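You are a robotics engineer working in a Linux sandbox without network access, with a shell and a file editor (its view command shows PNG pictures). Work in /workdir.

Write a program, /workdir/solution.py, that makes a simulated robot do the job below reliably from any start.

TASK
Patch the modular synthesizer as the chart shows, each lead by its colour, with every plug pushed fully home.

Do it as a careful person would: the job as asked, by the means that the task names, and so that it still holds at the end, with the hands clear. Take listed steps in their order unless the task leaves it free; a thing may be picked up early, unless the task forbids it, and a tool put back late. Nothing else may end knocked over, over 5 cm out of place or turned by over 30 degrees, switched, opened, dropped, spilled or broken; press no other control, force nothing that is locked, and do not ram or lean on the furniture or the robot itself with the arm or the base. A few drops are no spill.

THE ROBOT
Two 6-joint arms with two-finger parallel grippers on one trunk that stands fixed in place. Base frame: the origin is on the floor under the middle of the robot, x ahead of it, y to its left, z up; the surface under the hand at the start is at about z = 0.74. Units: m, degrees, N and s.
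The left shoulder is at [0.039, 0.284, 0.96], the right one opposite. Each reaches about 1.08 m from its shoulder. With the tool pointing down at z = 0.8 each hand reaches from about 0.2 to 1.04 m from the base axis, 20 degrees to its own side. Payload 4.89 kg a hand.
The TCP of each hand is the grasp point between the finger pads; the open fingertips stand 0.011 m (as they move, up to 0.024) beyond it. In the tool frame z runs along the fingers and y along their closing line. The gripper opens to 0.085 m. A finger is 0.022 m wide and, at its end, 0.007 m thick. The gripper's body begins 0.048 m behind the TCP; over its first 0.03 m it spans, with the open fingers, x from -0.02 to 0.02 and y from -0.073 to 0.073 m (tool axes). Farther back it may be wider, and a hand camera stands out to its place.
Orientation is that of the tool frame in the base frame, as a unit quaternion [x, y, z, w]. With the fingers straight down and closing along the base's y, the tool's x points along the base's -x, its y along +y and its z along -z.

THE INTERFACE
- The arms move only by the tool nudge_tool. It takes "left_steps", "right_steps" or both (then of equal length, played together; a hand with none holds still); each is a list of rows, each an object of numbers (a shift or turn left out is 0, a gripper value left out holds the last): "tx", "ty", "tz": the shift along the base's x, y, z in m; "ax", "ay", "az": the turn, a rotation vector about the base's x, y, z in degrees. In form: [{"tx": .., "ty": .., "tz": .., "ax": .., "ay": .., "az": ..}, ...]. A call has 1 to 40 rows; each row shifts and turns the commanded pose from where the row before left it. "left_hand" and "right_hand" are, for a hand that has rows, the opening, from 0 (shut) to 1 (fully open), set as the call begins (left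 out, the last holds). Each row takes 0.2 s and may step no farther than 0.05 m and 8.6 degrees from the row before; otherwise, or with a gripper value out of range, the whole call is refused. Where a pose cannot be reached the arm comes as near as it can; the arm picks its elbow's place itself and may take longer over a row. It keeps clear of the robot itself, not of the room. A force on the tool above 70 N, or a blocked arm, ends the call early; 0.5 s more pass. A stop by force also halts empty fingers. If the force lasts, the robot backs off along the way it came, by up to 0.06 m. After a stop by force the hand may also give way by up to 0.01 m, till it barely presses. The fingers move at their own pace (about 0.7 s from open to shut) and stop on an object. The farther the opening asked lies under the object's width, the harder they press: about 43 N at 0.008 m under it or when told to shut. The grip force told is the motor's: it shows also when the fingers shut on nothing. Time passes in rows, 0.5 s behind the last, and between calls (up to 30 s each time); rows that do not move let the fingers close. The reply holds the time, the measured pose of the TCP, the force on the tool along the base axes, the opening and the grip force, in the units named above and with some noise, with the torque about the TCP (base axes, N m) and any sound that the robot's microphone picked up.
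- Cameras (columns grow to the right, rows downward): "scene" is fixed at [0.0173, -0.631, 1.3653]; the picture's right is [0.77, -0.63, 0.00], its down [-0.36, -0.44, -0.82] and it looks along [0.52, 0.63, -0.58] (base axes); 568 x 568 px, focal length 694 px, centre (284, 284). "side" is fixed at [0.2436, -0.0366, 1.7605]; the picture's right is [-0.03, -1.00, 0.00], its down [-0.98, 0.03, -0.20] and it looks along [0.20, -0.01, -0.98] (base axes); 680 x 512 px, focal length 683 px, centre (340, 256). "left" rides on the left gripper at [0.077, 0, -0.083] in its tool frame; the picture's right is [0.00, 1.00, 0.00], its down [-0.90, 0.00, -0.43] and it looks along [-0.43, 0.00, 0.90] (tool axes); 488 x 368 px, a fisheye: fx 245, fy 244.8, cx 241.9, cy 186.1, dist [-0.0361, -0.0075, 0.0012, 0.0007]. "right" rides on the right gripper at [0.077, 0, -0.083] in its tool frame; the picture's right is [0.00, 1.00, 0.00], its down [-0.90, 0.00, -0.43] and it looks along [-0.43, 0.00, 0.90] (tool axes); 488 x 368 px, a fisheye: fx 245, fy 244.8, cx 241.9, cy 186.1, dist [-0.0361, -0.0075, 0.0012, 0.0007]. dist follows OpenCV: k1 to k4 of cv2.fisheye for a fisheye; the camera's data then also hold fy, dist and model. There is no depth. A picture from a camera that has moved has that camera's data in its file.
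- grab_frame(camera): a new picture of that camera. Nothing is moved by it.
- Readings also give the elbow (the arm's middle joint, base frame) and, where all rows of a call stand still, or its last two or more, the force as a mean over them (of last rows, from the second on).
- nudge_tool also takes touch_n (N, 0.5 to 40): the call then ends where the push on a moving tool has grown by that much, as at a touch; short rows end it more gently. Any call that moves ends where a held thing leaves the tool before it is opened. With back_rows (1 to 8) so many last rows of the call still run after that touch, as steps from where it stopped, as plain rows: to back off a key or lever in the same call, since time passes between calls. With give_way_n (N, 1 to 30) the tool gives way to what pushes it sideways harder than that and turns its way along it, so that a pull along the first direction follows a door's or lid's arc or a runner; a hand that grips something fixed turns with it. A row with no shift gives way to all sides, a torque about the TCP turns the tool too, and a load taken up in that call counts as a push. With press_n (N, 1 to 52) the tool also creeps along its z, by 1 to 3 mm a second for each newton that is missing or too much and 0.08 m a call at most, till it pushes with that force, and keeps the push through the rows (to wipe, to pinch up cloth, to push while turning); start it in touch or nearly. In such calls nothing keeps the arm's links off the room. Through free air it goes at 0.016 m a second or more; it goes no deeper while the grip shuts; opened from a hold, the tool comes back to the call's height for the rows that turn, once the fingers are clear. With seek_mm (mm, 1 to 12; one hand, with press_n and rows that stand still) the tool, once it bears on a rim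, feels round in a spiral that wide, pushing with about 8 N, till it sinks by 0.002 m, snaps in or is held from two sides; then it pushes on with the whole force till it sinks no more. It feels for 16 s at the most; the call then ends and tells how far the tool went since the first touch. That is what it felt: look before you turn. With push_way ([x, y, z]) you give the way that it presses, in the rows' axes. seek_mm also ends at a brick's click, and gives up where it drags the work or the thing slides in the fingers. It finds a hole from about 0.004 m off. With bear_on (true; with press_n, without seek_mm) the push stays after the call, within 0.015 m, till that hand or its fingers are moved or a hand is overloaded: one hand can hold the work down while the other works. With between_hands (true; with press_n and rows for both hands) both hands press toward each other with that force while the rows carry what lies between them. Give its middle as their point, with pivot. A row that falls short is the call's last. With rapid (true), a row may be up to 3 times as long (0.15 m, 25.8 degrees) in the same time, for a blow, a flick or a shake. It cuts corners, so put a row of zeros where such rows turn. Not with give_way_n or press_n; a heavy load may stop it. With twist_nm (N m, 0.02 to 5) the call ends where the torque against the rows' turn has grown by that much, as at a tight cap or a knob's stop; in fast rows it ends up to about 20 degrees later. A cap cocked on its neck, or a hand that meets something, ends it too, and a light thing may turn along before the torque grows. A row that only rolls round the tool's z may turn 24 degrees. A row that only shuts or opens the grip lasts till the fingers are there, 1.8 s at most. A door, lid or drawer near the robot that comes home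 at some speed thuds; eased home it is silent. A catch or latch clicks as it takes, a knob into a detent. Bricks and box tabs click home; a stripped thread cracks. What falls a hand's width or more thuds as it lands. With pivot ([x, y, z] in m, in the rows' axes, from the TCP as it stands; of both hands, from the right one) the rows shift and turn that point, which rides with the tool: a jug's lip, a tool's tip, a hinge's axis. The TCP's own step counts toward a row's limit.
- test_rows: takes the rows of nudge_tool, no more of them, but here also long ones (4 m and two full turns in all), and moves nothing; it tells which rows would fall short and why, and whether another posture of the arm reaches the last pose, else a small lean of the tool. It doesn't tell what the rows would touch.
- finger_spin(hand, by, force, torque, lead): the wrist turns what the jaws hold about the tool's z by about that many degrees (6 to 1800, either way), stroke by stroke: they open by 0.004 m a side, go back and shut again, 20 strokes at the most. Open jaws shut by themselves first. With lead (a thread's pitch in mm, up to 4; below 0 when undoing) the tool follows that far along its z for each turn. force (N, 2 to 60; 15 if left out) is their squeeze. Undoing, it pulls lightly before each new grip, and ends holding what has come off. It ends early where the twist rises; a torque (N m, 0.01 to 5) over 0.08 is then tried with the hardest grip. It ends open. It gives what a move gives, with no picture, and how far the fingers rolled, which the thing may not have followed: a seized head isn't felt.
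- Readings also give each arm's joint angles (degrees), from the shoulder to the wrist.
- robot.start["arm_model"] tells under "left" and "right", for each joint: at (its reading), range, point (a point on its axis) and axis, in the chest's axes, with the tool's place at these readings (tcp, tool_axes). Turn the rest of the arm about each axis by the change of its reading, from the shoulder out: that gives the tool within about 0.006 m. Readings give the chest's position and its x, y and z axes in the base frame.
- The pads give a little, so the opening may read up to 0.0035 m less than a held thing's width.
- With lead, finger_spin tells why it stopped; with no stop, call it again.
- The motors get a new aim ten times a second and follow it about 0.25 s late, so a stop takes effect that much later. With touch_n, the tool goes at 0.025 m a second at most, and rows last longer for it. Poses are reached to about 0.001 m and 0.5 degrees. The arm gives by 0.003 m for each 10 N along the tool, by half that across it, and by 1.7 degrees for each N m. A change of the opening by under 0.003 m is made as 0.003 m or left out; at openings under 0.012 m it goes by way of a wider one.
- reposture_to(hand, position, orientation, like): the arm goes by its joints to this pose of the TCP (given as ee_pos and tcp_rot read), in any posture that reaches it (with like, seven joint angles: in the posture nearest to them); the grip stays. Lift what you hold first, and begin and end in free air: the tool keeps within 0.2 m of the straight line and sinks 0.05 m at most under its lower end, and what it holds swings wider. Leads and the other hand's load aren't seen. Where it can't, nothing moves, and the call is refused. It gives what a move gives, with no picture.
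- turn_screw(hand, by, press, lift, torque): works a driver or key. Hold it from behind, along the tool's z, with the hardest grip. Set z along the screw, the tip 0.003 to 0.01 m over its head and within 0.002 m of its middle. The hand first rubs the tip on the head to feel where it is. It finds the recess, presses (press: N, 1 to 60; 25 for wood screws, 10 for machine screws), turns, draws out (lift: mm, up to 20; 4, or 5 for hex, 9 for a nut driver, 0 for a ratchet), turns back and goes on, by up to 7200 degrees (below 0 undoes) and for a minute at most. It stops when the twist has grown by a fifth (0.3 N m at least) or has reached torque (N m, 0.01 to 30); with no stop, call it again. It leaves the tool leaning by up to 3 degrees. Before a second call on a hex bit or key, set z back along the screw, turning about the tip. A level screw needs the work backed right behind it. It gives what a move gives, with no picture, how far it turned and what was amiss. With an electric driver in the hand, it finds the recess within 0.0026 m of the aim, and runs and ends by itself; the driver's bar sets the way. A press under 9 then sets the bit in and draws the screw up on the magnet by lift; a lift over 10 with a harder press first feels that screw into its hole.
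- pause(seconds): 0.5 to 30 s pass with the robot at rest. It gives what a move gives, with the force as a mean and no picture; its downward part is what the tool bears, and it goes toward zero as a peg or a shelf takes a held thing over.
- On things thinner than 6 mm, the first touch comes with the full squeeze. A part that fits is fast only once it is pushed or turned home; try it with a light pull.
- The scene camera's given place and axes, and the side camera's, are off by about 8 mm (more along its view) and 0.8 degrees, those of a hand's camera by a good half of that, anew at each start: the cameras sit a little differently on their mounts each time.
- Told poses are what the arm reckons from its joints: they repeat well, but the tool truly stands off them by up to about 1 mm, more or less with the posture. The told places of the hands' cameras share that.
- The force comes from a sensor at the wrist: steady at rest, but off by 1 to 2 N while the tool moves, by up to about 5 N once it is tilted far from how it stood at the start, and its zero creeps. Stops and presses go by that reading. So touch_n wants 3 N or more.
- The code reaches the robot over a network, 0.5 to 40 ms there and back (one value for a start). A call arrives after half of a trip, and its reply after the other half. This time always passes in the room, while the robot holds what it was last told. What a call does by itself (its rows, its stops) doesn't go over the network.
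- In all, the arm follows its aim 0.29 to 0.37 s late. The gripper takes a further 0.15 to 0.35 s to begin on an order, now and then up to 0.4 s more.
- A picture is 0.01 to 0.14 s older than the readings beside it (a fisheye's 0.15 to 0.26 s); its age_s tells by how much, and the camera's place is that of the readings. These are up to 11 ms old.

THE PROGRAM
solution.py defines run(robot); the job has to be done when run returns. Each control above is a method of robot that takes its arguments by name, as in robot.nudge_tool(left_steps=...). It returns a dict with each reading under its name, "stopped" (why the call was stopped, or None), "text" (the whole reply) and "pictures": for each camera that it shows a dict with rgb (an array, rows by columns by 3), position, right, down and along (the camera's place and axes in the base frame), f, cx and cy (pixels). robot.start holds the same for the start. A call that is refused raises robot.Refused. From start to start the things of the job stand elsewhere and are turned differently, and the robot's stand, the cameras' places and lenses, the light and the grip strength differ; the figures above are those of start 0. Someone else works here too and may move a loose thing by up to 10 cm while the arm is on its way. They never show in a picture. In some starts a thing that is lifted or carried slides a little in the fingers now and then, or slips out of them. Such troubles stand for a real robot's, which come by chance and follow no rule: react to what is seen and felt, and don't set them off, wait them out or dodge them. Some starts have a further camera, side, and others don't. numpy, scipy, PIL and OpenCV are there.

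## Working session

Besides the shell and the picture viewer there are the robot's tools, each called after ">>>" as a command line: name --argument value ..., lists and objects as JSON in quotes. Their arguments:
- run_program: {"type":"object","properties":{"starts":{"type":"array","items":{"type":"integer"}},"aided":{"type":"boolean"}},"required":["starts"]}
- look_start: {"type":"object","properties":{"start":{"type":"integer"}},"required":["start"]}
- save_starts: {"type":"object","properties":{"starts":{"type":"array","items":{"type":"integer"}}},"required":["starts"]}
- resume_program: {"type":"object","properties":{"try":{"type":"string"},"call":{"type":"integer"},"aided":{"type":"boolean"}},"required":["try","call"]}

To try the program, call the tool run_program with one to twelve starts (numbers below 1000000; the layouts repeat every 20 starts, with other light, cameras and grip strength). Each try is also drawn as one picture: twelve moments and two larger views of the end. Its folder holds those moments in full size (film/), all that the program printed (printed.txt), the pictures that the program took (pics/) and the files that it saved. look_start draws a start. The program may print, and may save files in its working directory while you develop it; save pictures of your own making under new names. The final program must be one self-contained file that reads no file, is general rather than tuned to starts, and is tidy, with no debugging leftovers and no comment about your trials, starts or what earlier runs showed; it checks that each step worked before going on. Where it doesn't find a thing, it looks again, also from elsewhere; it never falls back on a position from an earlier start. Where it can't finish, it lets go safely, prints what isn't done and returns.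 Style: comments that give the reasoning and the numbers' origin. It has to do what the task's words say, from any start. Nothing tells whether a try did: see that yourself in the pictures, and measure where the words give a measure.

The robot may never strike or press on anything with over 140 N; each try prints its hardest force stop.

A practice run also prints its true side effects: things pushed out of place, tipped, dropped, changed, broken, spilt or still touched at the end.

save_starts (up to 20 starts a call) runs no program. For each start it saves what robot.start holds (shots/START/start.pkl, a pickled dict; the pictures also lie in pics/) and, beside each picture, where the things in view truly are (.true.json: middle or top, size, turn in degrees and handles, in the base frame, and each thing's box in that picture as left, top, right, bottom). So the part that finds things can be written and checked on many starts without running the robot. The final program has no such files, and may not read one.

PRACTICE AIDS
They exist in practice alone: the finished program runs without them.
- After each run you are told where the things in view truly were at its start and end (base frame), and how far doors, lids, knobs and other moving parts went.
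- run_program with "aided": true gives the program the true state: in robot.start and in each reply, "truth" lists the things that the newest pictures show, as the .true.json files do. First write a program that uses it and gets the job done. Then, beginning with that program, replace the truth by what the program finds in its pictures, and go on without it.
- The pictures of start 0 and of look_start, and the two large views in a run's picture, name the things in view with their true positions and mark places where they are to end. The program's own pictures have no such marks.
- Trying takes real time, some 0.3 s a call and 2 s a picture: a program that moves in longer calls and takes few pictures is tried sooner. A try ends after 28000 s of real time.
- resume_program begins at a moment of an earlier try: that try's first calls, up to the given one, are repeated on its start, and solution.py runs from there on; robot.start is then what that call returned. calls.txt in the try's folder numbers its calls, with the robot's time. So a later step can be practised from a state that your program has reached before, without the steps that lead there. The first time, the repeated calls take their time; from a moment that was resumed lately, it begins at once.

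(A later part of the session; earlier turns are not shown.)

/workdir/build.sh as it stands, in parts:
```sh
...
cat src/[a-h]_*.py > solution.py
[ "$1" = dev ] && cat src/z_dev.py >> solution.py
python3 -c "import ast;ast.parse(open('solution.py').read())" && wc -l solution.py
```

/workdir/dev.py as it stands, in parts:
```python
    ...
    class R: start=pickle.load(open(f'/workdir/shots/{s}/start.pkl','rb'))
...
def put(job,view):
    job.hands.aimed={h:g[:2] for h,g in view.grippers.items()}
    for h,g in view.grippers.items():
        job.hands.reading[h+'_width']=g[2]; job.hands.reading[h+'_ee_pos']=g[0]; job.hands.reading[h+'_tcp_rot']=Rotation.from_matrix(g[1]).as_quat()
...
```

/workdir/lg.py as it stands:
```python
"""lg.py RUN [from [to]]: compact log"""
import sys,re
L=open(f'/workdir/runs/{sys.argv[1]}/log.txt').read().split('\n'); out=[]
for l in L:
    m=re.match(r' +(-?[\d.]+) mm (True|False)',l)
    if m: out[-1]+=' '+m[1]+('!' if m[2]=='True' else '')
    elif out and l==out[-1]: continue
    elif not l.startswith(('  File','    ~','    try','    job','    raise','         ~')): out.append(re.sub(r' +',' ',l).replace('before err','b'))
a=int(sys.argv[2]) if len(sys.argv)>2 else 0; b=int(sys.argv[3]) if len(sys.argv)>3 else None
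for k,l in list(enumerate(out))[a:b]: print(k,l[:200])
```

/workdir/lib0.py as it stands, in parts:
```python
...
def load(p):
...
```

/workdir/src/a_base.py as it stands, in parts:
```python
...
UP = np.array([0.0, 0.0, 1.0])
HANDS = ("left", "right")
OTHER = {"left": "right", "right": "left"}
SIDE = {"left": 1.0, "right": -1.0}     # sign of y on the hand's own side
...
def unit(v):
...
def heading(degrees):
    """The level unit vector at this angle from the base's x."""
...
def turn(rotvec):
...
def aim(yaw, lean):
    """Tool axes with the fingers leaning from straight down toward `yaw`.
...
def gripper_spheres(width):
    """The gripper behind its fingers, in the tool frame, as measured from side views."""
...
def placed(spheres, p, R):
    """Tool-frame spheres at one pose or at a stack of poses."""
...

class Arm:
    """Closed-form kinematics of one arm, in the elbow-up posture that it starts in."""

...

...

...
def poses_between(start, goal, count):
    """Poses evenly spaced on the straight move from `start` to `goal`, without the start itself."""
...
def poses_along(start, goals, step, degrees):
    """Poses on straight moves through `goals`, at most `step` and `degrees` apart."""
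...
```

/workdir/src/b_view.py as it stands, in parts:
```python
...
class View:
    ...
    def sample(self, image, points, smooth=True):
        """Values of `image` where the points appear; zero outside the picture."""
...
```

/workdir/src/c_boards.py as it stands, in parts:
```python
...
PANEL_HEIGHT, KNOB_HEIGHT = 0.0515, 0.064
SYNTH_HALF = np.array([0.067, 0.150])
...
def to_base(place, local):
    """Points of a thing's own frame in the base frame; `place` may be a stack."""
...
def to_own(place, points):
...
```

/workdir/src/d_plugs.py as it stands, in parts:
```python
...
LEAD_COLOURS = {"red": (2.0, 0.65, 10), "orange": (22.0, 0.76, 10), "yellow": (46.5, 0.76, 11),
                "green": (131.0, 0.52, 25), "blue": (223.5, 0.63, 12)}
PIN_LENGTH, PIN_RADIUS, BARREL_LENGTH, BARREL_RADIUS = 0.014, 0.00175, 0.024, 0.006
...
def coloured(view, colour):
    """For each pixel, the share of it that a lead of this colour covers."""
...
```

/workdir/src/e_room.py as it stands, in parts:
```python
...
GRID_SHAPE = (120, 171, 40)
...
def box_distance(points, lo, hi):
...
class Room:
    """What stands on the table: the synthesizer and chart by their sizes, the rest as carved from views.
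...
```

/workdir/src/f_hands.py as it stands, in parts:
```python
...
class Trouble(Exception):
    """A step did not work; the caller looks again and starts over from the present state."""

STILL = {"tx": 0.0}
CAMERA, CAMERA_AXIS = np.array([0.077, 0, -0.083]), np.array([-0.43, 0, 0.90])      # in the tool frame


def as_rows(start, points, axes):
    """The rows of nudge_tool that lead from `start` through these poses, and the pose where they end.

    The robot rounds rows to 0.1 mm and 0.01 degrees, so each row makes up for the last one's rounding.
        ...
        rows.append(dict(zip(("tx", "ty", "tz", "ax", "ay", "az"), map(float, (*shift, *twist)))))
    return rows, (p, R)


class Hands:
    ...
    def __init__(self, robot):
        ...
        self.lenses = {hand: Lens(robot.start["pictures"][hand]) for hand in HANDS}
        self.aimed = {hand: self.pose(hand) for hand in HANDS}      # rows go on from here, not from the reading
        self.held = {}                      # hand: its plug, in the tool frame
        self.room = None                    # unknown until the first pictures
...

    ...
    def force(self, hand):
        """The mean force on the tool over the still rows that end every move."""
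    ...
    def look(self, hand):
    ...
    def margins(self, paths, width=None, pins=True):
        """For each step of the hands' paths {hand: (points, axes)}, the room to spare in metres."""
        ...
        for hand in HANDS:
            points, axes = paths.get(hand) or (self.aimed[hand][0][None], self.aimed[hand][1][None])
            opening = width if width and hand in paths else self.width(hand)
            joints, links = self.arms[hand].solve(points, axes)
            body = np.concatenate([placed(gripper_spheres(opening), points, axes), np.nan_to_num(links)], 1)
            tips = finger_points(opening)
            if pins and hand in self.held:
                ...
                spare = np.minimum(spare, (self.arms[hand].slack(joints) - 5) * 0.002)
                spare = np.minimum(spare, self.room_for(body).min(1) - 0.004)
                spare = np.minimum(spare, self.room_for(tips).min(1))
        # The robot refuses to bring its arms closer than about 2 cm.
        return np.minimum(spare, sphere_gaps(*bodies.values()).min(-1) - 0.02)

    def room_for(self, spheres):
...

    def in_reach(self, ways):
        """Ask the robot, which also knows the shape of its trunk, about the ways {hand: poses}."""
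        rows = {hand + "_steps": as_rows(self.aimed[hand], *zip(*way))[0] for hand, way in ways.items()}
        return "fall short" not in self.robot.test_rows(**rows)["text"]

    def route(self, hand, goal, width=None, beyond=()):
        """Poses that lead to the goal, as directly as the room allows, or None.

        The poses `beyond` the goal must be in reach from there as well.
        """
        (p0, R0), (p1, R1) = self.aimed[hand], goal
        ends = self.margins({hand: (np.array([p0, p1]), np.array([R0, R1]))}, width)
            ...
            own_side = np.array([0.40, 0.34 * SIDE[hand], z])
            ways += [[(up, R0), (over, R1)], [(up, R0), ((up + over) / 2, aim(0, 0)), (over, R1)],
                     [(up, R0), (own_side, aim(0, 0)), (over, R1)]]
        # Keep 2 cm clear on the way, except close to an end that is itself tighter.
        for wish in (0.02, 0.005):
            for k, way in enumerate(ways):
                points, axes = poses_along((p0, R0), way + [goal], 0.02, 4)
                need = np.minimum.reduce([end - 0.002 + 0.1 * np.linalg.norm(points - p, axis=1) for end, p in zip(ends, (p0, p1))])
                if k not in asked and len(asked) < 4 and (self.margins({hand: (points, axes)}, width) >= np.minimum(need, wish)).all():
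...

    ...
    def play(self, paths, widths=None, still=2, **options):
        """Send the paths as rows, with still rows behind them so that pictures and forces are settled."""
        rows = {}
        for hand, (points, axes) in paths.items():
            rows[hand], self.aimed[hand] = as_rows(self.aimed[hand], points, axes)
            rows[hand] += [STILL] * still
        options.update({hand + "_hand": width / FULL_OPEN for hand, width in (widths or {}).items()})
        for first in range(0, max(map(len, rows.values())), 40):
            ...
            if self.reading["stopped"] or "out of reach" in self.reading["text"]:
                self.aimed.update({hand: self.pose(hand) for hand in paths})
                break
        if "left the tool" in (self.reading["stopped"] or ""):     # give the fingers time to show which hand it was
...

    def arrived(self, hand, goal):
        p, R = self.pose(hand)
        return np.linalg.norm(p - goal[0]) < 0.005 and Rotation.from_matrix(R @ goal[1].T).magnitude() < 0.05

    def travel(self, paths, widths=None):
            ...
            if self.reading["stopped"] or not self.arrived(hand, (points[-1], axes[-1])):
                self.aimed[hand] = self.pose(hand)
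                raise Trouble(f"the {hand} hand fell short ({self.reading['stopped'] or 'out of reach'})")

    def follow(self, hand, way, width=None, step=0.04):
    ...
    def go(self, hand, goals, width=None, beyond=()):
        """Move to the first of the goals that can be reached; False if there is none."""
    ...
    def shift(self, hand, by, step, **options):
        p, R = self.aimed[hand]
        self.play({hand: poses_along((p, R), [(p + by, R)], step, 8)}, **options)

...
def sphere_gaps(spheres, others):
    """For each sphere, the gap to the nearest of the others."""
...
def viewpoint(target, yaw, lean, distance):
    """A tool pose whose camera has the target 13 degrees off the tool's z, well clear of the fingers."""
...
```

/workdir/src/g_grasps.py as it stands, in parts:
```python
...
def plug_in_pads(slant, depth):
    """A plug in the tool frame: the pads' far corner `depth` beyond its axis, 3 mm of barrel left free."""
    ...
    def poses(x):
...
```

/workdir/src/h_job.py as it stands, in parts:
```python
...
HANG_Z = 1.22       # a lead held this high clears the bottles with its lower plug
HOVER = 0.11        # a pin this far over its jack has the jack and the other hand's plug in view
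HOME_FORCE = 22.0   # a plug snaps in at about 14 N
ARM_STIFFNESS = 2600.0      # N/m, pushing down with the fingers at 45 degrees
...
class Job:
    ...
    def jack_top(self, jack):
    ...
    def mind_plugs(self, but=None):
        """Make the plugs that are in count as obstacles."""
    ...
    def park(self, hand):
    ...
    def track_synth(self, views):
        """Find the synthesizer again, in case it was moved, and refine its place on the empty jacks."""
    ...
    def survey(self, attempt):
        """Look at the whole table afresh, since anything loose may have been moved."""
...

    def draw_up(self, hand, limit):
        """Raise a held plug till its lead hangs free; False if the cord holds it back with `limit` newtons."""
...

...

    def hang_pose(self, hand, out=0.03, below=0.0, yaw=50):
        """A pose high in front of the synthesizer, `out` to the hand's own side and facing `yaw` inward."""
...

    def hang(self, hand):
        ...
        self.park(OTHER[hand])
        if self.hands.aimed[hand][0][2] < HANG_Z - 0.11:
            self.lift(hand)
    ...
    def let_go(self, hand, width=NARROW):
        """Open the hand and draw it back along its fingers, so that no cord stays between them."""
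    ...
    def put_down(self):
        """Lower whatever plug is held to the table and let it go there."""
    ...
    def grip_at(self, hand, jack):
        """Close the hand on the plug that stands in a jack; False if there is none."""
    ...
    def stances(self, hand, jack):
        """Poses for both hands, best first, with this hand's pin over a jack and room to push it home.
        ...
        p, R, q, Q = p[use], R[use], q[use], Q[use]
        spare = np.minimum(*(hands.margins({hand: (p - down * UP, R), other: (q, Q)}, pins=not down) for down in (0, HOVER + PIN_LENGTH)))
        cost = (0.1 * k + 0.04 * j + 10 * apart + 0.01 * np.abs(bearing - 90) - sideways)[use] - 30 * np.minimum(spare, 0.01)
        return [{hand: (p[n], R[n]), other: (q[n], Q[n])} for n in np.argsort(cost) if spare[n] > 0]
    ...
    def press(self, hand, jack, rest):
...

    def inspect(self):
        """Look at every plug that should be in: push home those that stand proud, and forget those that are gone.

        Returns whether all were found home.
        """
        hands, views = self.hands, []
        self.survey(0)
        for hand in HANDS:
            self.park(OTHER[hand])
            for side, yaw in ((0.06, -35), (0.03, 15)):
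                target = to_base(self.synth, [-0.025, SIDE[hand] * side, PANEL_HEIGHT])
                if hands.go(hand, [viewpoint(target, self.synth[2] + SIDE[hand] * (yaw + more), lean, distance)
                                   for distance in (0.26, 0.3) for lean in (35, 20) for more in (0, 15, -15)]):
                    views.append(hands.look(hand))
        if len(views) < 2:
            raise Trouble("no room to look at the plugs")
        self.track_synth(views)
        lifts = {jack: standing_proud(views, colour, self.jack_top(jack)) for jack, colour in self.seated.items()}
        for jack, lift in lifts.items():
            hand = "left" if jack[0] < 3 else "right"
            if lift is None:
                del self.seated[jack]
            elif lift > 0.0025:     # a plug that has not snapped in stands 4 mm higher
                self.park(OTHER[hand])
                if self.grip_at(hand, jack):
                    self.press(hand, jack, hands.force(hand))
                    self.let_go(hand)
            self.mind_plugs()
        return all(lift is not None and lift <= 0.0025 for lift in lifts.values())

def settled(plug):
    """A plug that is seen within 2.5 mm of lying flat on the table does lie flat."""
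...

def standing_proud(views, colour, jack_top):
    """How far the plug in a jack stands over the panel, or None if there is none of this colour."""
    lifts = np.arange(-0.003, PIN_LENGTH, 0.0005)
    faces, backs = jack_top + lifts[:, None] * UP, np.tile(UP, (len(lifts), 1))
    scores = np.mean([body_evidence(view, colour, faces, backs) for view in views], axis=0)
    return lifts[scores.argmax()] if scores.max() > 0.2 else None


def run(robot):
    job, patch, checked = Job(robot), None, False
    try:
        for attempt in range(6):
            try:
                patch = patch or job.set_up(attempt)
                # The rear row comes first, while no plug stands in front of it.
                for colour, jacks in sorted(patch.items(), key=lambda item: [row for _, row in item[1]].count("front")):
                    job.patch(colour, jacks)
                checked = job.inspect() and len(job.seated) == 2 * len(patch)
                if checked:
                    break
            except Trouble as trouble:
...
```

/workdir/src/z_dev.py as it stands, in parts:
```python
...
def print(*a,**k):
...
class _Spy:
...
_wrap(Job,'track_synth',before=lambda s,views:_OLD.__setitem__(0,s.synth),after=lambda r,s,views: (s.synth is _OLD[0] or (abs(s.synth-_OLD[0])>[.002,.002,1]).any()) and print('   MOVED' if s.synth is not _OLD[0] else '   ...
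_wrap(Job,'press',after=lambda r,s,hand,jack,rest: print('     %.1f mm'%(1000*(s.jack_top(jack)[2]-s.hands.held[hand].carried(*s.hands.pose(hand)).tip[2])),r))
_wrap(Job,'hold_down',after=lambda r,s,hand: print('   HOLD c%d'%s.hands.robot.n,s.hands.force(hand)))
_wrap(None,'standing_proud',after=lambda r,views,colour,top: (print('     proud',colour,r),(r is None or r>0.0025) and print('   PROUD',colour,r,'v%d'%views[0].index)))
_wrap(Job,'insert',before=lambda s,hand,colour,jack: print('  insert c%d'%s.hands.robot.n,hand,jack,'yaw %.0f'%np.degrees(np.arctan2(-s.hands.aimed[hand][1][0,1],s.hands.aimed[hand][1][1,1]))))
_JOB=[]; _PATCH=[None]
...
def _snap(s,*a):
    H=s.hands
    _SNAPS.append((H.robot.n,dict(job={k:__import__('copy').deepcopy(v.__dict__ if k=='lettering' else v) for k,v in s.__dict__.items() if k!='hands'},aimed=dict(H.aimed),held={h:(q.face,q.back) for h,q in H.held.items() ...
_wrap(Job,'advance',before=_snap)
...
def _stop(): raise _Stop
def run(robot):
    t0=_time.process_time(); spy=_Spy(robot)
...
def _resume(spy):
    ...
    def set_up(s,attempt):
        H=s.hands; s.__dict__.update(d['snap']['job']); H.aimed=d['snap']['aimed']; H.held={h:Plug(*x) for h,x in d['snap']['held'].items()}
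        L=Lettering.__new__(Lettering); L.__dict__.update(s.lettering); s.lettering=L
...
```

```bash
cd /workdir; python3 lg.py 028_start6 0 55 | grep -v "held v" | cut -c1-150; python3 lg.py 028_start6 67 106 | cut -c1-150
```

```text
0  take c89 v27 red left [0.494 0.356 0.746] 0.99 err [-0.2 -0.5 0. ] tilt 90/90 cost -0.90 slant 45 skew 0
1  take c109 v30 red right [ 0.435 -0.01 0.939] 0.98 err [ 0.1 1.1 -0.3] tilt 5/3 cost -1.26 slant 45 skew 0
4  insert c118 left (1, 'rear') yaw -21 0.8
7  insert c128 left (1, 'rear') yaw -21 13.2!
9  insert c149 right (3, 'rear') yaw 19 13.7!
10 blue lead: found no blue plug to take
11  take c230 v55 blue right [ 0.417 -0.125 0.746] 0.99 err [0.7 0.2 0. ] tilt 90/91 cost 1.47 slant 135 skew 10
12  [call 241 stopped: stopped in row 2 (right hand): the force on the tool changed by as much as was asked; the commanded pose now lies on the row's 
13  [call 246 stopped: stopped in row 10 (left hand): the force on the tool changed by as much as was asked; the commanded pose now lies on the row's 
14  HOLD c247 [-1.76 2.06 14.98]
15  [call 249 stopped: stopped in row 4 (right hand): the force on the tool changed by as much as was asked; the commanded pose now lies on the row's 
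16  [c255 short [] left goal [0.4 0.42 1.1 ] z [-0. 0. -1.] off [-2. 0. 6.] 0.5 deg J [-24. -26. 0. 115. 90. 90. -24.] ]
17 blue lead: the left hand fell short (out of reach)
18  take c269 v58 blue left [0.434 0.024 0.88 ] 0.90 err [ 0.2 -2.3 1.8] tilt 3/2 cost -1.26 slant 45 skew 0
19  [call 279 ['heard: thud']]
20  take c292 v61 blue right [ 0.398 -0.024 0.965] 0.91 err [ 0.1 0.5 -0.9] tilt 20/18 cost -1.26 slant 45 skew 0
21  MOVED v62 [-2.5 -0.8 -1.3]
24  insert c302 left (2, 'rear') yaw -21 13.7!
26  insert c323 right (4, 'rear') yaw 18 13.8!
27  take c371 v75 green right [ 0.382 -0.096 0.746] 0.91 err [ 0.5 -0.4 0. ] tilt 90/90 cost -0.70 slant 53 skew 0
28  take c400 v80 green left [0.445 0.013 0.951] 0.64 err [-1.3 0. 2.3] tilt 36/38 cost -1.26 slant 45 skew 0
31  insert c410 left (0, 'rear') yaw -22 13.3!
33  insert c430 right (2, 'front') yaw 18 13.5!
34  take c475 v93 orange left [0.429 0.145 0.746] 0.98 err [-0.3 -0.8 0. ] tilt 90/90 cost -0.90 slant 45 skew 0
35  take c495 v96 orange right [ 0.404 -0.027 0.948] 0.98 err [0.6 0.3 1.2] tilt 3/4 cost -1.26 slant 45 skew 0
38  insert c504 left (3, 'front') yaw -22 13.8!
40  insert c525 right (4, 'front') yaw 18 14.0!
41  take c573 v110 yellow left [0.368 0.258 0.746] 0.99 err [ 0.2 -0.6 0. ] tilt 90/90 cost -0.90 slant 45 skew 0
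42  [call 583 stopped: stopped in row 8 (left hand): the force on the tool changed by as much as was asked; the commanded pose now lies on the row's l
43  [call 586 stopped: stopped in row 2 (left hand): the force on the tool changed by as much as was asked; the commanded pose now lies on the row's l
44  [call 591 stopped: stopped in row 10 (right hand): the force on the tool changed by as much as was asked; the commanded pose now lies on the row's
45  HOLD c592 [ 0.82 0.43 13.4 ]
46  take c607 v113 yellow right [ 0.429 -0.026 0.938] 0.98 err [ 0.8 0.2 -0.3] tilt 14/11 cost -1.25 slant 45 skew 0
49  take c634 v118 yellow left [0.377 0.017 0.971] 0.98 err [-1.7 0.4 2.7] tilt 31/30 cost -0.95 slant 45 skew 0
52  insert c643 left (0, 'front') yaw -22 13.4!
54  insert c663 right (1, 'front') yaw 18 14.0!
67 blue lead: no free way to a plug in the panel
68  [call 737 ['heard: pop']]
69  [call 741 stopped: stopped in row 14 (right hand): the force on the tool changed by as much as was asked; the commanded pose now lies on the row's
70  [call 746 stopped: stopped in row 10 (left hand): the force on the tool changed by as much as was asked; the commanded pose now lies on the row's 
71  HOLD c747 [-1.67 2.9 14.14]
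72  [call 749 stopped: stopped in row 3 (right hand): the force on the tool changed by as much as was asked; the commanded pose now lies on the row's 
73  [c753 short [] left goal [0.4 0.42 1.1 ] z [ 0. 0. -1.] off [ 0. -0. 6.] 0.7 deg J [-24. -26. 0. 115. 90. 90. -23.] ]
74 green lead: the left hand fell short (out of reach)
75  [call 759 ['heard: pop']]
76  take c775 v137 green left [ 0.397 -0.003 0.904] 0.76 err [-0.7 -2. 1. ] tilt 13/9 cost -1.11 slant 45 skew 0
77  LOST v138 [0. 0. 0.]
78  held v138 l [11.6 -0.8 28.8] slant 52 lat 1 s 0.71 err [-0.5 0.2 0.5] tilt 7/5
79  insert c785 left (0, 'rear') yaw -82 12.9
80  LOST v140 [0. 0. 0.]
81  held v140 r [ 7.3 -0.8 41.9] slant 54 lat 1 s 0.87 err [11.8 3.5 -3.9] tilt 8/1
82  held v140 l [11.8 -0.7 28.4] slant 53 lat 0 s 0.70 err [-0.5 -0.3 -0.1] tilt 1/2
83  take c826 v145 green right [ 0.409 -0.01 0.997] 0.87 err [ 0.8 -1.1 1.2] tilt 93/91 cost -1.26 slant 45 skew 0
84  LOST v146 [0. 0. 0.]
85  held v146 l [11.4 -0.9 28.7] slant 50 lat 1 s 0.71 err [-0.6 0.5 0.1] tilt 3/3
86  held v146 r [ 3.6 0.1 37. ] slant 63 lat -0 s 0.85 err [ 6.2 2.2 -1.3] tilt 18/2
87  take c854 v150 green right [ 0.405 -0.009 0.994] 0.85 err [-0.3 -0.8 1.1] tilt 95/91 cost -1.10 slant 45 skew 0
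88 green lead: the right hand missed the green plug
89  take c878 v154 green right [ 0.404 -0.006 0.992] 0.81 err [-0.1 0.8 -0.8] tilt 92/91 cost -1.21 slant 45 skew 0
90  MOVED v155 [-35.4 -18. 16.3]
91  held v155 l [11.1 -1.6 29.7] slant 49 lat 2 s 0.70 err [-1. -0.6 -0.1] tilt 2/0
92  held v157 l [11.2 -1.3 29.4] slant 50 lat 2 s 0.76 err [-0.7 -1.2 -0.1] tilt 2/0
93  insert c892 left (0, 'rear') yaw -66 -0.4
94  held v159 l [10.7 -1.1 29.2] slant 50 lat 1 s 0.78 err [-0.3 -0.9 0.9] tilt 1/0
95  insert c902 left (0, 'rear') yaw -65 -1.4
96  held v161 l [10.9 -1.5 29.8] slant 49 lat 2 s 0.78 err [-0.9 -1.3 0.8] tilt 3/0
97  insert c911 left (0, 'rear') yaw -65 -0.6
98  held v163 l [11.3 -1.4 29.6] slant 51 lat 1 s 0.77 err [-0.5 -0.7 -0.1] tilt 2/1
99  insert c921 left (0, 'rear') yaw -66 -1.6
100  held v165 l [10.4 -1.4 29.7] slant 48 lat 3 s 0.77 err [-0.8 -1.6 0.8] tilt 4/1
101  insert c931 left (0, 'rear') yaw -65 -2.0
102  held v167 l [11.1 -1.4 29. ] slant 51 lat 2 s 0.77 err [-0.7 -0.2 0.9] tilt 3/2
103  insert c940 left (0, 'rear') yaw -65 12.9!
104  held v169 r [ 6.9 0.5 32.9] slant 45 lat -1 s 0.51 err [-0.8 0.2 -0.3] tilt 2/1
105  insert c959 right (2, 'front') yaw 35 14.8!
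```

```bash
cd /workdir; cp -r src src_v3; python3 - <<'E'
import re
def sub(path,pairs):
    s=open(path).read()
    for a,b in pairs:
        assert a in s,(path,a)
        s=s.replace(a,b)
    open(path,'w').write(s)
sub('src/f_hands.py',[
('''    """The rows of nudge_tool that lead from `start` through these poses, and the pose where they end.
''','''    """The rows of nudge_tool that lead from `start` through these poses.
'''),
("    return rows, (p, R)\n","    return rows\n"),
('''        self.aimed = {hand: self.pose(hand) for hand in HANDS}      # rows go on from here, not from the reading
''',''),
("paths.get(hand) or (self.aimed[hand][0][None], self.aimed[hand][1][None])","paths.get(hand) or [part[None] for part in self.pose(hand)]"),
('''            body = np.concatenate([placed(gripper_spheres(opening), points, axes), np.nan_to_num(links)], 1)
''','''            body = np.concatenate([np.nan_to_num(links), placed(gripper_spheres(opening), points, axes)], 1)
'''),
('''                spare = np.minimum(spare, self.room_for(body).min(1) - 0.004)
''','''                spare = np.minimum(spare, sphere_gaps(body[:, FROM_WRIST], body[:, UPPER_ARM]).min(1) - SELF_GAP)
                spare = np.minimum(spare, self.room_for(body).min(1) - 0.004)
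'''),
('''        # The robot refuses to bring its arms closer than about 2 cm.
        return np.minimum(spare, sphere_gaps(*bodies.values()).min(-1) - 0.02)
''','''        return np.minimum(spare, sphere_gaps(*bodies.values()).min(-1) - SELF_GAP)
'''),
('''STILL = {"tx": 0.0}
''','''STILL = {"tx": 0.0}
SELF_GAP = 0.021        # the robot refuses to bring its own parts closer than about 2 cm
'''),
('''    def in_reach(self, ways):
        """Ask the robot, which also knows the shape of its trunk, about the ways {hand: poses}."""
        rows = {hand + "_steps": as_rows(self.aimed[hand], *zip(*way))[0] for hand, way in ways.items()}
''','''    def in_reach(self, ways):
        """Ask the robot, which also knows the shape of its trunk, about the ways {hand: poses}, in up to 40 rows."""
        rows = {}
        for hand, way in ways.items():
            start = self.pose(hand)
            legs = [poses_between(a, b, min(40 // len(way), 8)) for a, b in zip([start] + way, way)]
            rows[hand + "_steps"] = as_rows(start, *map(np.concatenate, zip(*legs)))
'''),
("(p0, R0), (p1, R1) = self.aimed[hand], goal","(p0, R0), (p1, R1) = self.pose(hand), goal"),
('''            ways += [[(up, R0), (over, R1)], [(up, R0), ((up + over) / 2, aim(0, 0)), (over, R1)],
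                     [(up, R0), (own_side, aim(0, 0)), (over, R1)]]
        # Keep 2 cm clear on the way, except close to an end that is itself tighter.
        for wish in (0.02, 0.005):
''','''            ways += [[(up, R0), (over, R1)], [(up, R0), ((up + over) / 2, aim(0, 0)), (over, R1)],
                     [(up, R0), (own_side, aim(0, 0)), (over, R1)], [(up, aim(0, 0)), (over, R1)]]
        # Keep 2 cm clear on the way, except close to an end that is itself tighter. As a last
        # resort, use up the allowances that the margins contain.
        for wish, pardon in ((0.02, 0.002), (0.005, 0.002), (0.0, 0.006)):
'''),
("[end - 0.002 + 0.1 *","[end - pardon + 0.1 *"),
('''        """Send the paths as rows, with still rows behind them so that pictures and forces are settled."""
        rows = {}
        for hand, (points, axes) in paths.items():
            rows[hand], self.aimed[hand] = as_rows(self.aimed[hand], points, axes)
            rows[hand] += [STILL] * still
''','''        """Send the paths as rows, with still rows behind them so that pictures and forces are settled.

        Rows count from the measured pose, so each move also takes out the last one's error.
        """
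        rows = {hand: as_rows(self.pose(hand), *path) + [STILL] * still for hand, path in paths.items()}
'''),
('''                self.aimed.update({hand: self.pose(hand) for hand in paths})
''',''),
('''                self.aimed[hand] = self.pose(hand)
''',''),
('''        p, R = self.aimed[hand]
        self.play({hand: (p[None], R[None])}, None''','''        p, R = self.pose(hand)
        self.play({hand: (p[None], R[None])}, None'''),
("self.aimed[hand]","self.pose(hand)"),
])
sub('src/a_base.py',[
('''class Arm:
''','''UPPER_ARM, FROM_WRIST = np.s_[:6], np.s_[14:]       # among the spheres of an arm


class Arm:
''')])
s=open('src/h_job.py').read()
a=s.index('    def draw_up('); b=s.index('    def hang_pose(')
s=s[:a]+'''    def draw_up(self, hand, rest, limit):
        """Raise a held plug in 2 cm steps till its lead hangs free; False if the cord holds it back with `limit` newtons."""
        hands, (p, R) = self.hands, self.hands.pose(hand)
        goals = [(np.append(p[:2], z), axes) for axes in (R, aim(0, 0)) for z in (HANG_Z - 0.06, HANG_Z - 0.1)]
        way = next(filter(None, (hands.route(hand, goal) for goal in goals)), None)
        if not way:
            raise Trouble(f"no free way up for the {hand} hand")
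        for pose in zip(*poses_along((p, R), way, 0.02, 6)):
            hands.follow(hand, [pose])
            if np.linalg.norm(hands.force(hand) - rest) > limit:
                return False
        return True

    def draw_aside(self, hand, z):
        """Lower a held plug to height `z` and take it as far from the case as the room allows."""
        hands, (p, R) = self.hands, self.hands.pose(hand)
        low = np.append(p[:2], z)
        ends = np.concatenate([low + length * heading(np.arange(0, 360, 15)) for length in (0.1, 0.15, 0.2)])
        for end in ends[np.argsort(-box_distance(to_own(self.synth, ends)[:, :2], -SYNTH_HALF, SYNTH_HALF))]:
            way = [(low, R), (end, R)]
            if hands.margins({hand: poses_along((p, R), way, 0.02, 8)}).min() > 0 and hands.in_reach({hand: way}):
                hands.follow(hand, way[:1])
                return hands.shift(hand, end - low, 0.005, touch_n=14)

    def lift(self, hand):
        """Raise a lead off the table.

        A cord that is caught under the case drags it along if pulled upward with about 4 N, but
        slides out if pulled flat. Beyond 10 N the plug would turn in the fingers.
        """
        z, rest = self.hands.pose(hand)[0][2], self.hands.force(hand)
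        for _ in range(2):
            if self.draw_up(hand, rest, 2.7):
                return
            self.draw_aside(hand, z)
        if not self.draw_up(hand, rest, 10):
            self.put_down()
            raise Trouble("the cord is caught")

'''+s[b:]
s=s.replace("self.hands.aimed[hand]","self.hands.pose(hand)").replace("hands.aimed[hand]","hands.pose(hand)")
a=s.index('    def inspect('); b=s.index('def settled(')
s=s[:a]+'''    def inspect(self):
        """Look at every plug that should be in. One that is not seen to be home is felt for and pushed again."""
        hands, views = self.hands, []
        self.survey(0)
        for hand in HANDS:
            self.park(OTHER[hand])
            for side, yaw in ((0.07, -40), (0.07, -10), (0.03, 20)):
                target = to_base(self.synth, [-0.025, SIDE[hand] * side, PANEL_HEIGHT])
                if hands.go(hand, [viewpoint(target, self.synth[2] + SIDE[hand] * (yaw + more), lean, distance)
                                   for distance in (0.26, 0.3) for lean in (35, 20) for more in (0, 15, -15)]):
                    views.append(hands.look(hand))
        if len(views) < 2:
            raise Trouble("no room to look at the plugs")
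        self.track_synth(views)
        for jack, colour in list(self.seated.items()):
            # A plug that has not snapped in stands 4 mm higher; one that has, reads about 1 mm.
            if standing_proud(views, colour, self.jack_top(jack)) > 0.003:
                hand = "left" if jack[0] < 3 else "right"
                self.park(OTHER[hand])
                if self.grip_at(hand, jack):
                    self.press(hand, jack, hands.force(hand))
                    self.let_go(hand)
                else:
                    del self.seated[jack]
                self.mind_plugs()


'''+s[b:]
a=s.index('def standing_proud('); b=s.index('def run(')
s=s[:a]+'''def standing_proud(views, colour, jack_top):
    """How far the foot of the plug in a jack stands over the panel; infinite if no view shows it."""
    lifts, found = np.arange(-0.006, 0.02, 0.00025), []
    for view in views:
        toward = turn(np.outer([-0.35, 0, 0.35], UP)) @ unit((view.eye - jack_top) * [1, 1, 0])
        front = jack_top + BARREL_RADIUS * toward + lifts[:, None, None] * UP
        shares = {c: view.sample(coloured(view, c), front).mean(1) for c in LEAD_COLOURS}
        own = shares.pop(colour)
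        if own[lifts > 0.012].mean() > 0.6 and np.max(list(shares.values())) < 0.45:      # else another lead is in the way
            # The foot is the sharpest edge where the colour sets in; edges below the panel are its print.
            edge = np.linalg.norm(ndimage.gaussian_filter1d(view.sample(view.rgb, front).mean(1), 3, 0, order=1), axis=1)
            found.append(lifts[(edge * ndimage.gaussian_filter1d(own, 12, order=1) * (lifts > -0.0015)).argmax()])
    return np.median(found) if found else np.inf


'''+s[b:]
s=s.replace('''                checked = job.inspect() and len(job.seated) == 2 * len(patch)
''','''                job.inspect()
                checked = len(job.seated) == 2 * len(patch)
''')
s=s.replace('''        spare = np.minimum(*(hands.margins({hand: (p - down * UP, R), other: (q, Q)}, pins=not down) for down in (0, HOVER + PIN_LENGTH)))
''','''        home = p - (HOVER + PIN_LENGTH) * UP
        spare = np.minimum.reduce([hands.margins({hand: (points, R), other: (q, Q)}, pins=points is p)
                                   for points in (p, (p + home) / 2, home, home - RETREAT * R[:, :, 2])])
''')
s=s.replace("self.hands.shift(hand, -0.07 * self.hands.pose(hand)[1][:, 2], 0.015)","self.hands.shift(hand, -RETREAT * self.hands.pose(hand)[1][:, 2], 0.015)")
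s=s.replace("HOME_FORCE = 22.0","RETREAT = 0.06      # drawn back this far, the fingertips are well clear of a plug and its cord\nHOME_FORCE = 22.0")
open('src/h_job.py','w').write(s)
sub('src/z_dev.py',[
("""_wrap(Job,'hold_down',after=lambda r,s,hand: print('   HOLD c%d'%s.hands.robot.n,s.hands.force(hand)))
""","""_wrap(Job,'draw_up',after=lambda r,s,hand,rest,limit: print('     up' if r else '   CAUGHT','c%d'%s.hands.robot.n,s.hands.pose(hand)[0].round(2),(s.hands.force(hand)-rest).round(1)))
"""),
("(r is None or r>0.0025)","r>0.003"),
("s.hands.aimed[hand]","s.hands.pose(hand)"),
("aimed=dict(H.aimed),",""),(" H.aimed=d['snap']['aimed'];",""),
])
sub('dev.py',[("    job.hands.aimed={h:g[:2] for h,g in view.grippers.items()}\n","")])
E
grep -n "aimed" src/[a-hz]_*.py; ./build.sh dev
cat > t10.py <<'E'
exec(open('dev.py').read())
class Rb: start=pickle.load(open('/workdir/shots/3/start.pkl','rb'))
job=Job(Rb); H=job.hands
for h in HANDS: H.reading[h+'_width']=0.012
own=plug_in_pads(45,0.011)[0]
H.held={h:own for h in HANDS}
r=H.room=Room.__new__(Room); r.distance=np.ones(GRID_SHAPE)
import itertools
for x in (0.36,0.40,0.44,0.5,0.72):
  for y in (-0.2,-0.1,0,0.1,0.2):
    line=[]
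    for yaw in (-15,20):
      job.synth=r.synth=np.array([x,y,yaw])
      for hand,jack in (('left',(0,'front')),('right',(1,'front')),('left',(3,'front')),('right',(4,'front'))):
        S=job.stances(hand,jack)
        line.append('%4d@%4s'%(len(S),'%.0f'%np.degrees(np.arctan2(-S[0][hand][1][0,1],S[0][hand][1][1,1])) if S else ''))
    print(x,'%5s'%y,*line)
E
time python3 t10.py
```

```text
1702 solution.py
0.36  -0.2   73@ -35  154@   5   11@ -35   16@ -55   69@ -15   40@ 100   27@ -45   14@  85
0.36  -0.1  198@ -35  188@   5   35@ -50   74@ -25  123@  -0   80@  10   56@ -15   52@  85
0.36     0  103@  -5  104@   5   79@ -35  142@   5  173@  -0   85@  40  117@  -0  125@  85
0.36   0.1   37@ -95   74@  20  109@ -20  138@   5  109@  15   39@  55  195@  -0  208@  40
0.36   0.2   17@ -80   28@  35   54@  10   72@  20   16@  60   13@  55  154@  -0   78@  40
0.4  -0.2  120@ -35  161@   5   26@ -35   23@ -55   77@  -0   67@  -5   53@ -30   37@  70
0.4  -0.1  245@ -35  247@   5   50@ -35   82@ -25  171@  -0  138@  25   82@ -15   53@  85
0.4     0  125@  -5  145@   5  125@ -35  151@   5  185@  -0  121@  40  160@  -0  125@  10
0.4   0.1   56@ -80   86@   5  124@ -20  178@   5  109@  15   41@  55  254@  -0  246@  40
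0.4   0.2   21@ -80   41@  35   67@  10   90@   5   48@  45   20@  40  154@  -0  140@  40
0.44  -0.2  168@ -35  161@   5   47@ -35   54@ -40   95@  -0   88@  85   64@ -30   44@  70
0.44  -0.1  262@ -35  263@   5   64@ -35  117@ -10  208@  -0  157@  25  121@  -0  109@  70
0.44     0  192@ -20  205@   5  163@ -35  198@   5  189@  -0  164@  40  216@  -0  192@  70
0.44   0.1   84@ -80   99@   5  192@ -35  221@   5  117@  15   63@  55  263@  -0  264@  40
0.44   0.2   48@ -65   80@  20   92@ -80  111@   5   49@  45   40@  40  197@  -0  188@  40
0.5  -0.2  236@ -35  265@   5   83@ -35  103@ -25  185@  -0  155@  70  106@ -15   94@  55
0.5  -0.1  266@ -35  263@   5  126@ -35  124@ -10  254@  -0  266@  40  235@  -0  184@  55
0.5     0  266@ -35  257@   5  230@ -35  243@   5  241@  -0  237@  40  256@  -0  266@  40
0.5   0.1  154@ -65  217@   5  266@ -35  259@   5  161@  -0  133@  55  263@  -0  266@  40
0.5   0.2  108@ -50   92@  20  156@ -65  207@   5   88@  30   83@  40  263@  -0  247@  40
0.72  -0.2  265@ -35  264@   5  263@ -35  258@   5  254@  -0  266@  40  189@  -0  262@  40
0.72  -0.1  266@ -35  263@   5  265@ -35  265@   5  257@  -0  266@  40  240@  -0  266@  40
0.72     0  266@ -35  257@   5  265@ -35  263@   5  263@  -0  266@  40  257@  -0  266@  40
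0.72   0.1  266@ -35  245@   5  266@ -35  262@   5  264@  -0  265@  40  260@  -0  266@  40
0.72   0.2  265@ -35  220@   5  266@ -35  257@   5  253@  -0  263@  40  256@  -0  265@  40
real	1m18.047s
user	1m7.172s
sys	0m10.995s
```

>>> run_program --starts '[4,6,10,14]' --aided true

```text
start 4: the program ran to its end; ended at 1081 s after 737 calls; force stops 0; side effects: none; picture: runs/030_start4/film.png
truly, at the start (base frame, m): yellow lead middle [0.45, 0.166, 0.743]; yellow plug middle [0.352, 0.192, 0.746], turned -94.0 degrees; yellow plug middle [0.35, 0.152, 0.746], turned -94.0 degrees; green lead middle [0.587, -0.34, 0.743]; green plug middle [0.512, -0.271, 0.746], turned -121.0 degrees; green plug middle [0.491, -0.305, 0.746], turned -121.0 degrees; red lead middle [0.603, 0.294, 0.743]; red plug middle [0.504, 0.317, 0.746], turned -91.0 degrees; red plug middle [0.503, 0.277, 0.746], turned -91.0 degrees; blue lead middle [0.472, -0.175, 0.743]; blue plug middle [0.369, -0.181, 0.746], turned -67.0 degrees; blue plug middle [0.384, -0.217, 0.746], turned -67.0 degrees; orange lead middle [0.407, -0.005, 0.743]; orange plug middle [0.376, 0.091, 0.746], turned -151.0 degrees; orange plug middle [0.341, 0.072, 0.746], turned -151.0 degrees; modular synthesizer middle [0.559, 0.006, 0.772], turned -86.0 degrees
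truly, at the end (base frame, m): yellow lead middle [0.533, 0.045, 0.851]; yellow plug middle [0.505, 0.114, 0.803], turned 134.0 degrees; yellow plug middle [0.509, 0.058, 0.803], turned -14.0 degrees; green lead middle [0.562, 0.064, 0.878]; green plug middle [0.514, 0.002, 0.802], turned -73.0 degrees; green plug middle [0.544, 0.117, 0.802], turned 139.0 degrees; red lead middle [0.603, 0.009, 0.868]; red plug middle [0.558, -0.05, 0.803], turned 54.0 degrees; red plug middle [0.549, 0.062, 0.803], turned -110.0 degrees; blue lead middle [0.607, -0.057, 0.851]; blue plug middle [0.553, 0.006, 0.803], turned 137.0 degrees; blue plug middle [0.562, -0.106, 0.803], turned -60.0 degrees; orange lead middle [0.531, -0.087, 0.896]; orange plug middle [0.523, -0.109, 0.803], turned 38.0 degrees; orange plug middle [0.518, -0.053, 0.803], turned -107.0 degrees; orange block middle [0.415, -0.46, 0.785], turned -96.0 degrees
   CAUGHT c577 [0.37 0.19 0.89] [ 2.3 -0.9 -2.2]
   CAUGHT c584 [0.2  0.29 0.81] [ 2.9 -1.6 -0.5]
Done: every lead is patched as the chart shows and was seen to be home.
synth moved [-1.  0.  1.]
seated 10 pecks 10 takes 11
calls 737 cpu 110

start 6: the program ran to its end; ended at 4530 s after 3449 calls; force stops 0; side effects: ms green lead a on the floor; ms green lead b on the floor; picture: runs/030_start6/film.png
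truly, at the start (base frame, m): yellow lead middle [0.476, 0.23, 0.743]; yellow plug middle [0.378, 0.258, 0.746], turned -95.0 degrees; yellow plug middle [0.375, 0.218, 0.746], turned -95.0 degrees; green lead middle [0.435, -0.161, 0.746]; green plug middle [0.361, -0.088, 0.746], turned -111.0 degrees; green plug middle [0.347, -0.125, 0.746], turned -110.0 degrees; red lead middle [0.599, 0.317, 0.743]; red plug middle [0.523, 0.385, 0.746], turned -120.0 degrees; red plug middle [0.503, 0.351, 0.746], turned -120.0 degrees; blue lead middle [0.525, -0.099, 0.743]; blue plug middle [0.426, -0.121, 0.746], turned -66.0 degrees; blue plug middle [0.442, -0.158, 0.746], turned -66.0 degrees; orange lead middle [0.37, 0.051, 0.743]; orange plug middle [0.425, 0.136, 0.746], turned 158.0 degrees; orange plug middle [0.388, 0.151, 0.746], turned 158.0 degrees; cleaner bottle middle [0.56, 0.47, 0.789], turned -75.0 degrees
truly, at the end (base frame, m): yellow lead middle [0.511, 0.146, 0.852]; yellow plug middle [0.459, 0.183, 0.803], turned -94.0 degrees; yellow plug middle [0.454, 0.127, 0.802], turned -40.0 degrees; green lead middle [0.232, 0.07, 0.044]; green plug middle [0.299, 0.137, 0.009], turned -75.0 degrees; green plug middle [0.329, 0.054, 0.008], turned -95.0 degrees; red lead middle [0.497, 0.064, 0.878]; red plug middle [0.483, 0.012, 0.803], turned 40.0 degrees; red plug middle [0.494, 0.123, 0.802], turned -120.0 degrees; blue lead middle [0.527, 0.032, 0.833]; blue plug middle [0.477, -0.044, 0.803], turned 53.0 degrees; blue plug middle [0.488, 0.068, 0.803], turned -50.0 degrees; orange lead middle [0.448, -0.02, 0.895]; orange plug middle [0.438, -0.04, 0.802], turned 11.0 degrees; orange plug middle [0.443, 0.016, 0.803], turned -111.0 degrees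; orange block middle [0.465, -0.41, 0.785], turned -96.0 degrees
blue lead: found no blue plug to take
   CAUGHT c251 [ 0.42 -0.12  0.85] [ 2.  -0.1 -2.8]
   [call 262 ['heard: thud, thud']]
   CAUGHT c262 [ 0.31 -0.02  0.81] [ 2.6 -4.4  0.1]
   MOVED v60 [-34.6  16.2 -16.1]
green lead: found no green plug to take
   CAUGHT c991 [0.4  0.26 0.87] [ 2.9 -0.9 -2.2]
   MOVED v201 [-25.7  -4.8  11.3]
Not done: these leads are not in: green.
synth moved [-61.  11.  -5.]
seated 8 pecks 8 takes 9
calls 3449 cpu 715

start 10: the program ran to its end; ended at 1313 s after 874 calls; force stops 0; side effects: none; picture: runs/030_start10/film.png
truly, at the start (base frame, m): yellow lead middle [0.564, 0.173, 0.743]; yellow plug middle [0.468, 0.141, 0.746], turned -60.0 degrees; yellow plug middle [0.488, 0.106, 0.746], turned -60.0 degrees; green lead middle [0.534, -0.36, 0.743]; green plug middle [0.432, -0.359, 0.746], turned -79.0 degrees; green plug middle [0.439, -0.398, 0.746], turned -79.0 degrees; red lead middle [0.47, 0.166, 0.743]; red plug middle [0.391, 0.174, 0.746], turned -116.0 degrees; red plug middle [0.374, 0.138, 0.746], turned -116.0 degrees; blue lead middle [0.419, -0.269, 0.743]; blue plug middle [0.316, -0.264, 0.746], turned -63.0 degrees; blue plug middle [0.334, -0.3, 0.746], turned -63.0 degrees; orange lead middle [0.431, -0.143, 0.743]; orange plug middle [0.388, -0.051, 0.746], turned -144.0 degrees; orange plug middle [0.356, -0.075, 0.746], turned -144.0 degrees; patch chart middle [0.776, 0.041, 0.873], turned -101.0 degrees
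truly, at the end (base frame, m): yellow lead middle [0.518, -0.027, 0.892]; yellow plug middle [0.492, -0.048, 0.803], turned 64.0 degrees; yellow plug middle [0.494, 0.007, 0.803], turned -114.0 degrees; green lead middle [0.531, -0.047, 0.89]; green plug middle [0.49, -0.105, 0.803], turned -73.0 degrees; green plug middle [0.534, 0.006, 0.802], turned 128.0 degrees; red lead middle [0.567, -0.103, 0.831]; red plug middle [0.528, -0.162, 0.802], turned 157.0 degrees; red plug middle [0.532, -0.05, 0.802], turned -32.0 degrees; blue lead middle [0.582, -0.159, 0.85]; blue plug middle [0.526, -0.218, 0.803], turned -72.0 degrees; blue plug middle [0.53, -0.106, 0.803], turned 56.0 degrees; orange lead middle [0.543, -0.189, 0.855]; orange plug middle [0.488, -0.16, 0.803], turned -144.0 degrees; orange plug middle [0.486, -0.216, 0.803], turned -91.0 degrees; oil bottle middle [0.43, 0.32, 0.783], turned -75.0 degrees
   CAUGHT c630 [ 0.37 -0.09  0.87] [ 1.1 -1.8 -2.6]
Done: every lead is patched as the chart shows and was seen to be home.
seated 10 pecks 20 takes 12
calls 874 cpu 140

start 14: the program ran to its end; ended at 1018 s after 700 calls; force stops 0; side effects: none; picture: runs/030_start14/film.png
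truly, at the start (base frame, m): yellow lead middle [0.484, 0.158, 0.743]; yellow plug middle [0.383, 0.159, 0.746], turned -79.0 degrees; yellow plug middle [0.39, 0.12, 0.746], turned -79.0 degrees; green lead middle [0.585, -0.277, 0.743]; green plug middle [0.49, -0.3, 0.746], turned -63.0 degrees; green plug middle [0.5, -0.339, 0.746], turned -63.0 degrees; red lead middle [0.47, 0.248, 0.743]; red plug middle [0.373, 0.279, 0.746], turned -97.0 degrees; red plug middle [0.368, 0.24, 0.746], turned -97.0 degrees; blue lead middle [0.65, -0.2, 0.743]; blue plug middle [0.545, -0.207, 0.746], turned -77.0 degrees; blue plug middle [0.562, -0.242, 0.746], turned -78.0 degrees; orange lead middle [0.408, -0.04, 0.743]; orange plug middle [0.386, 0.059, 0.746], turned -156.0 degrees; orange plug middle [0.349, 0.043, 0.746], turned -156.0 degrees; cleaner bottle middle [0.56, 0.37, 0.789], turned -75.0 degrees
truly, at the end (base frame, m): yellow lead middle [0.597, 0.073, 0.859]; yellow plug middle [0.542, 0.088, 0.803], turned -118.0 degrees; yellow plug middle [0.544, 0.032, 0.802], turned 33.0 degrees; green lead middle [0.614, 0.028, 0.863]; green plug middle [0.547, -0.024, 0.803], turned -70.0 degrees; green plug middle [0.582, 0.09, 0.803], turned 130.0 degrees; red lead middle [0.637, -0.022, 0.866]; red plug middle [0.589, -0.078, 0.803], turned 62.0 degrees; red plug middle [0.584, 0.034, 0.803], turned -107.0 degrees; blue lead middle [0.64, -0.084, 0.862]; blue plug middle [0.587, -0.022, 0.803], turned 178.0 degrees; blue plug middle [0.592, -0.134, 0.803], turned -90.0 degrees; orange lead middle [0.607, -0.102, 0.834]; orange plug middle [0.549, -0.079, 0.803], turned -107.0 degrees; orange plug middle [0.552, -0.135, 0.802], turned -17.0 degrees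; teal block middle [0.385, -0.43, 0.77], turned -90.0 degrees
Done: every lead is patched as the chart shows and was seen to be home.
seated 10 pecks 12 takes 10
calls 700 cpu 108
```

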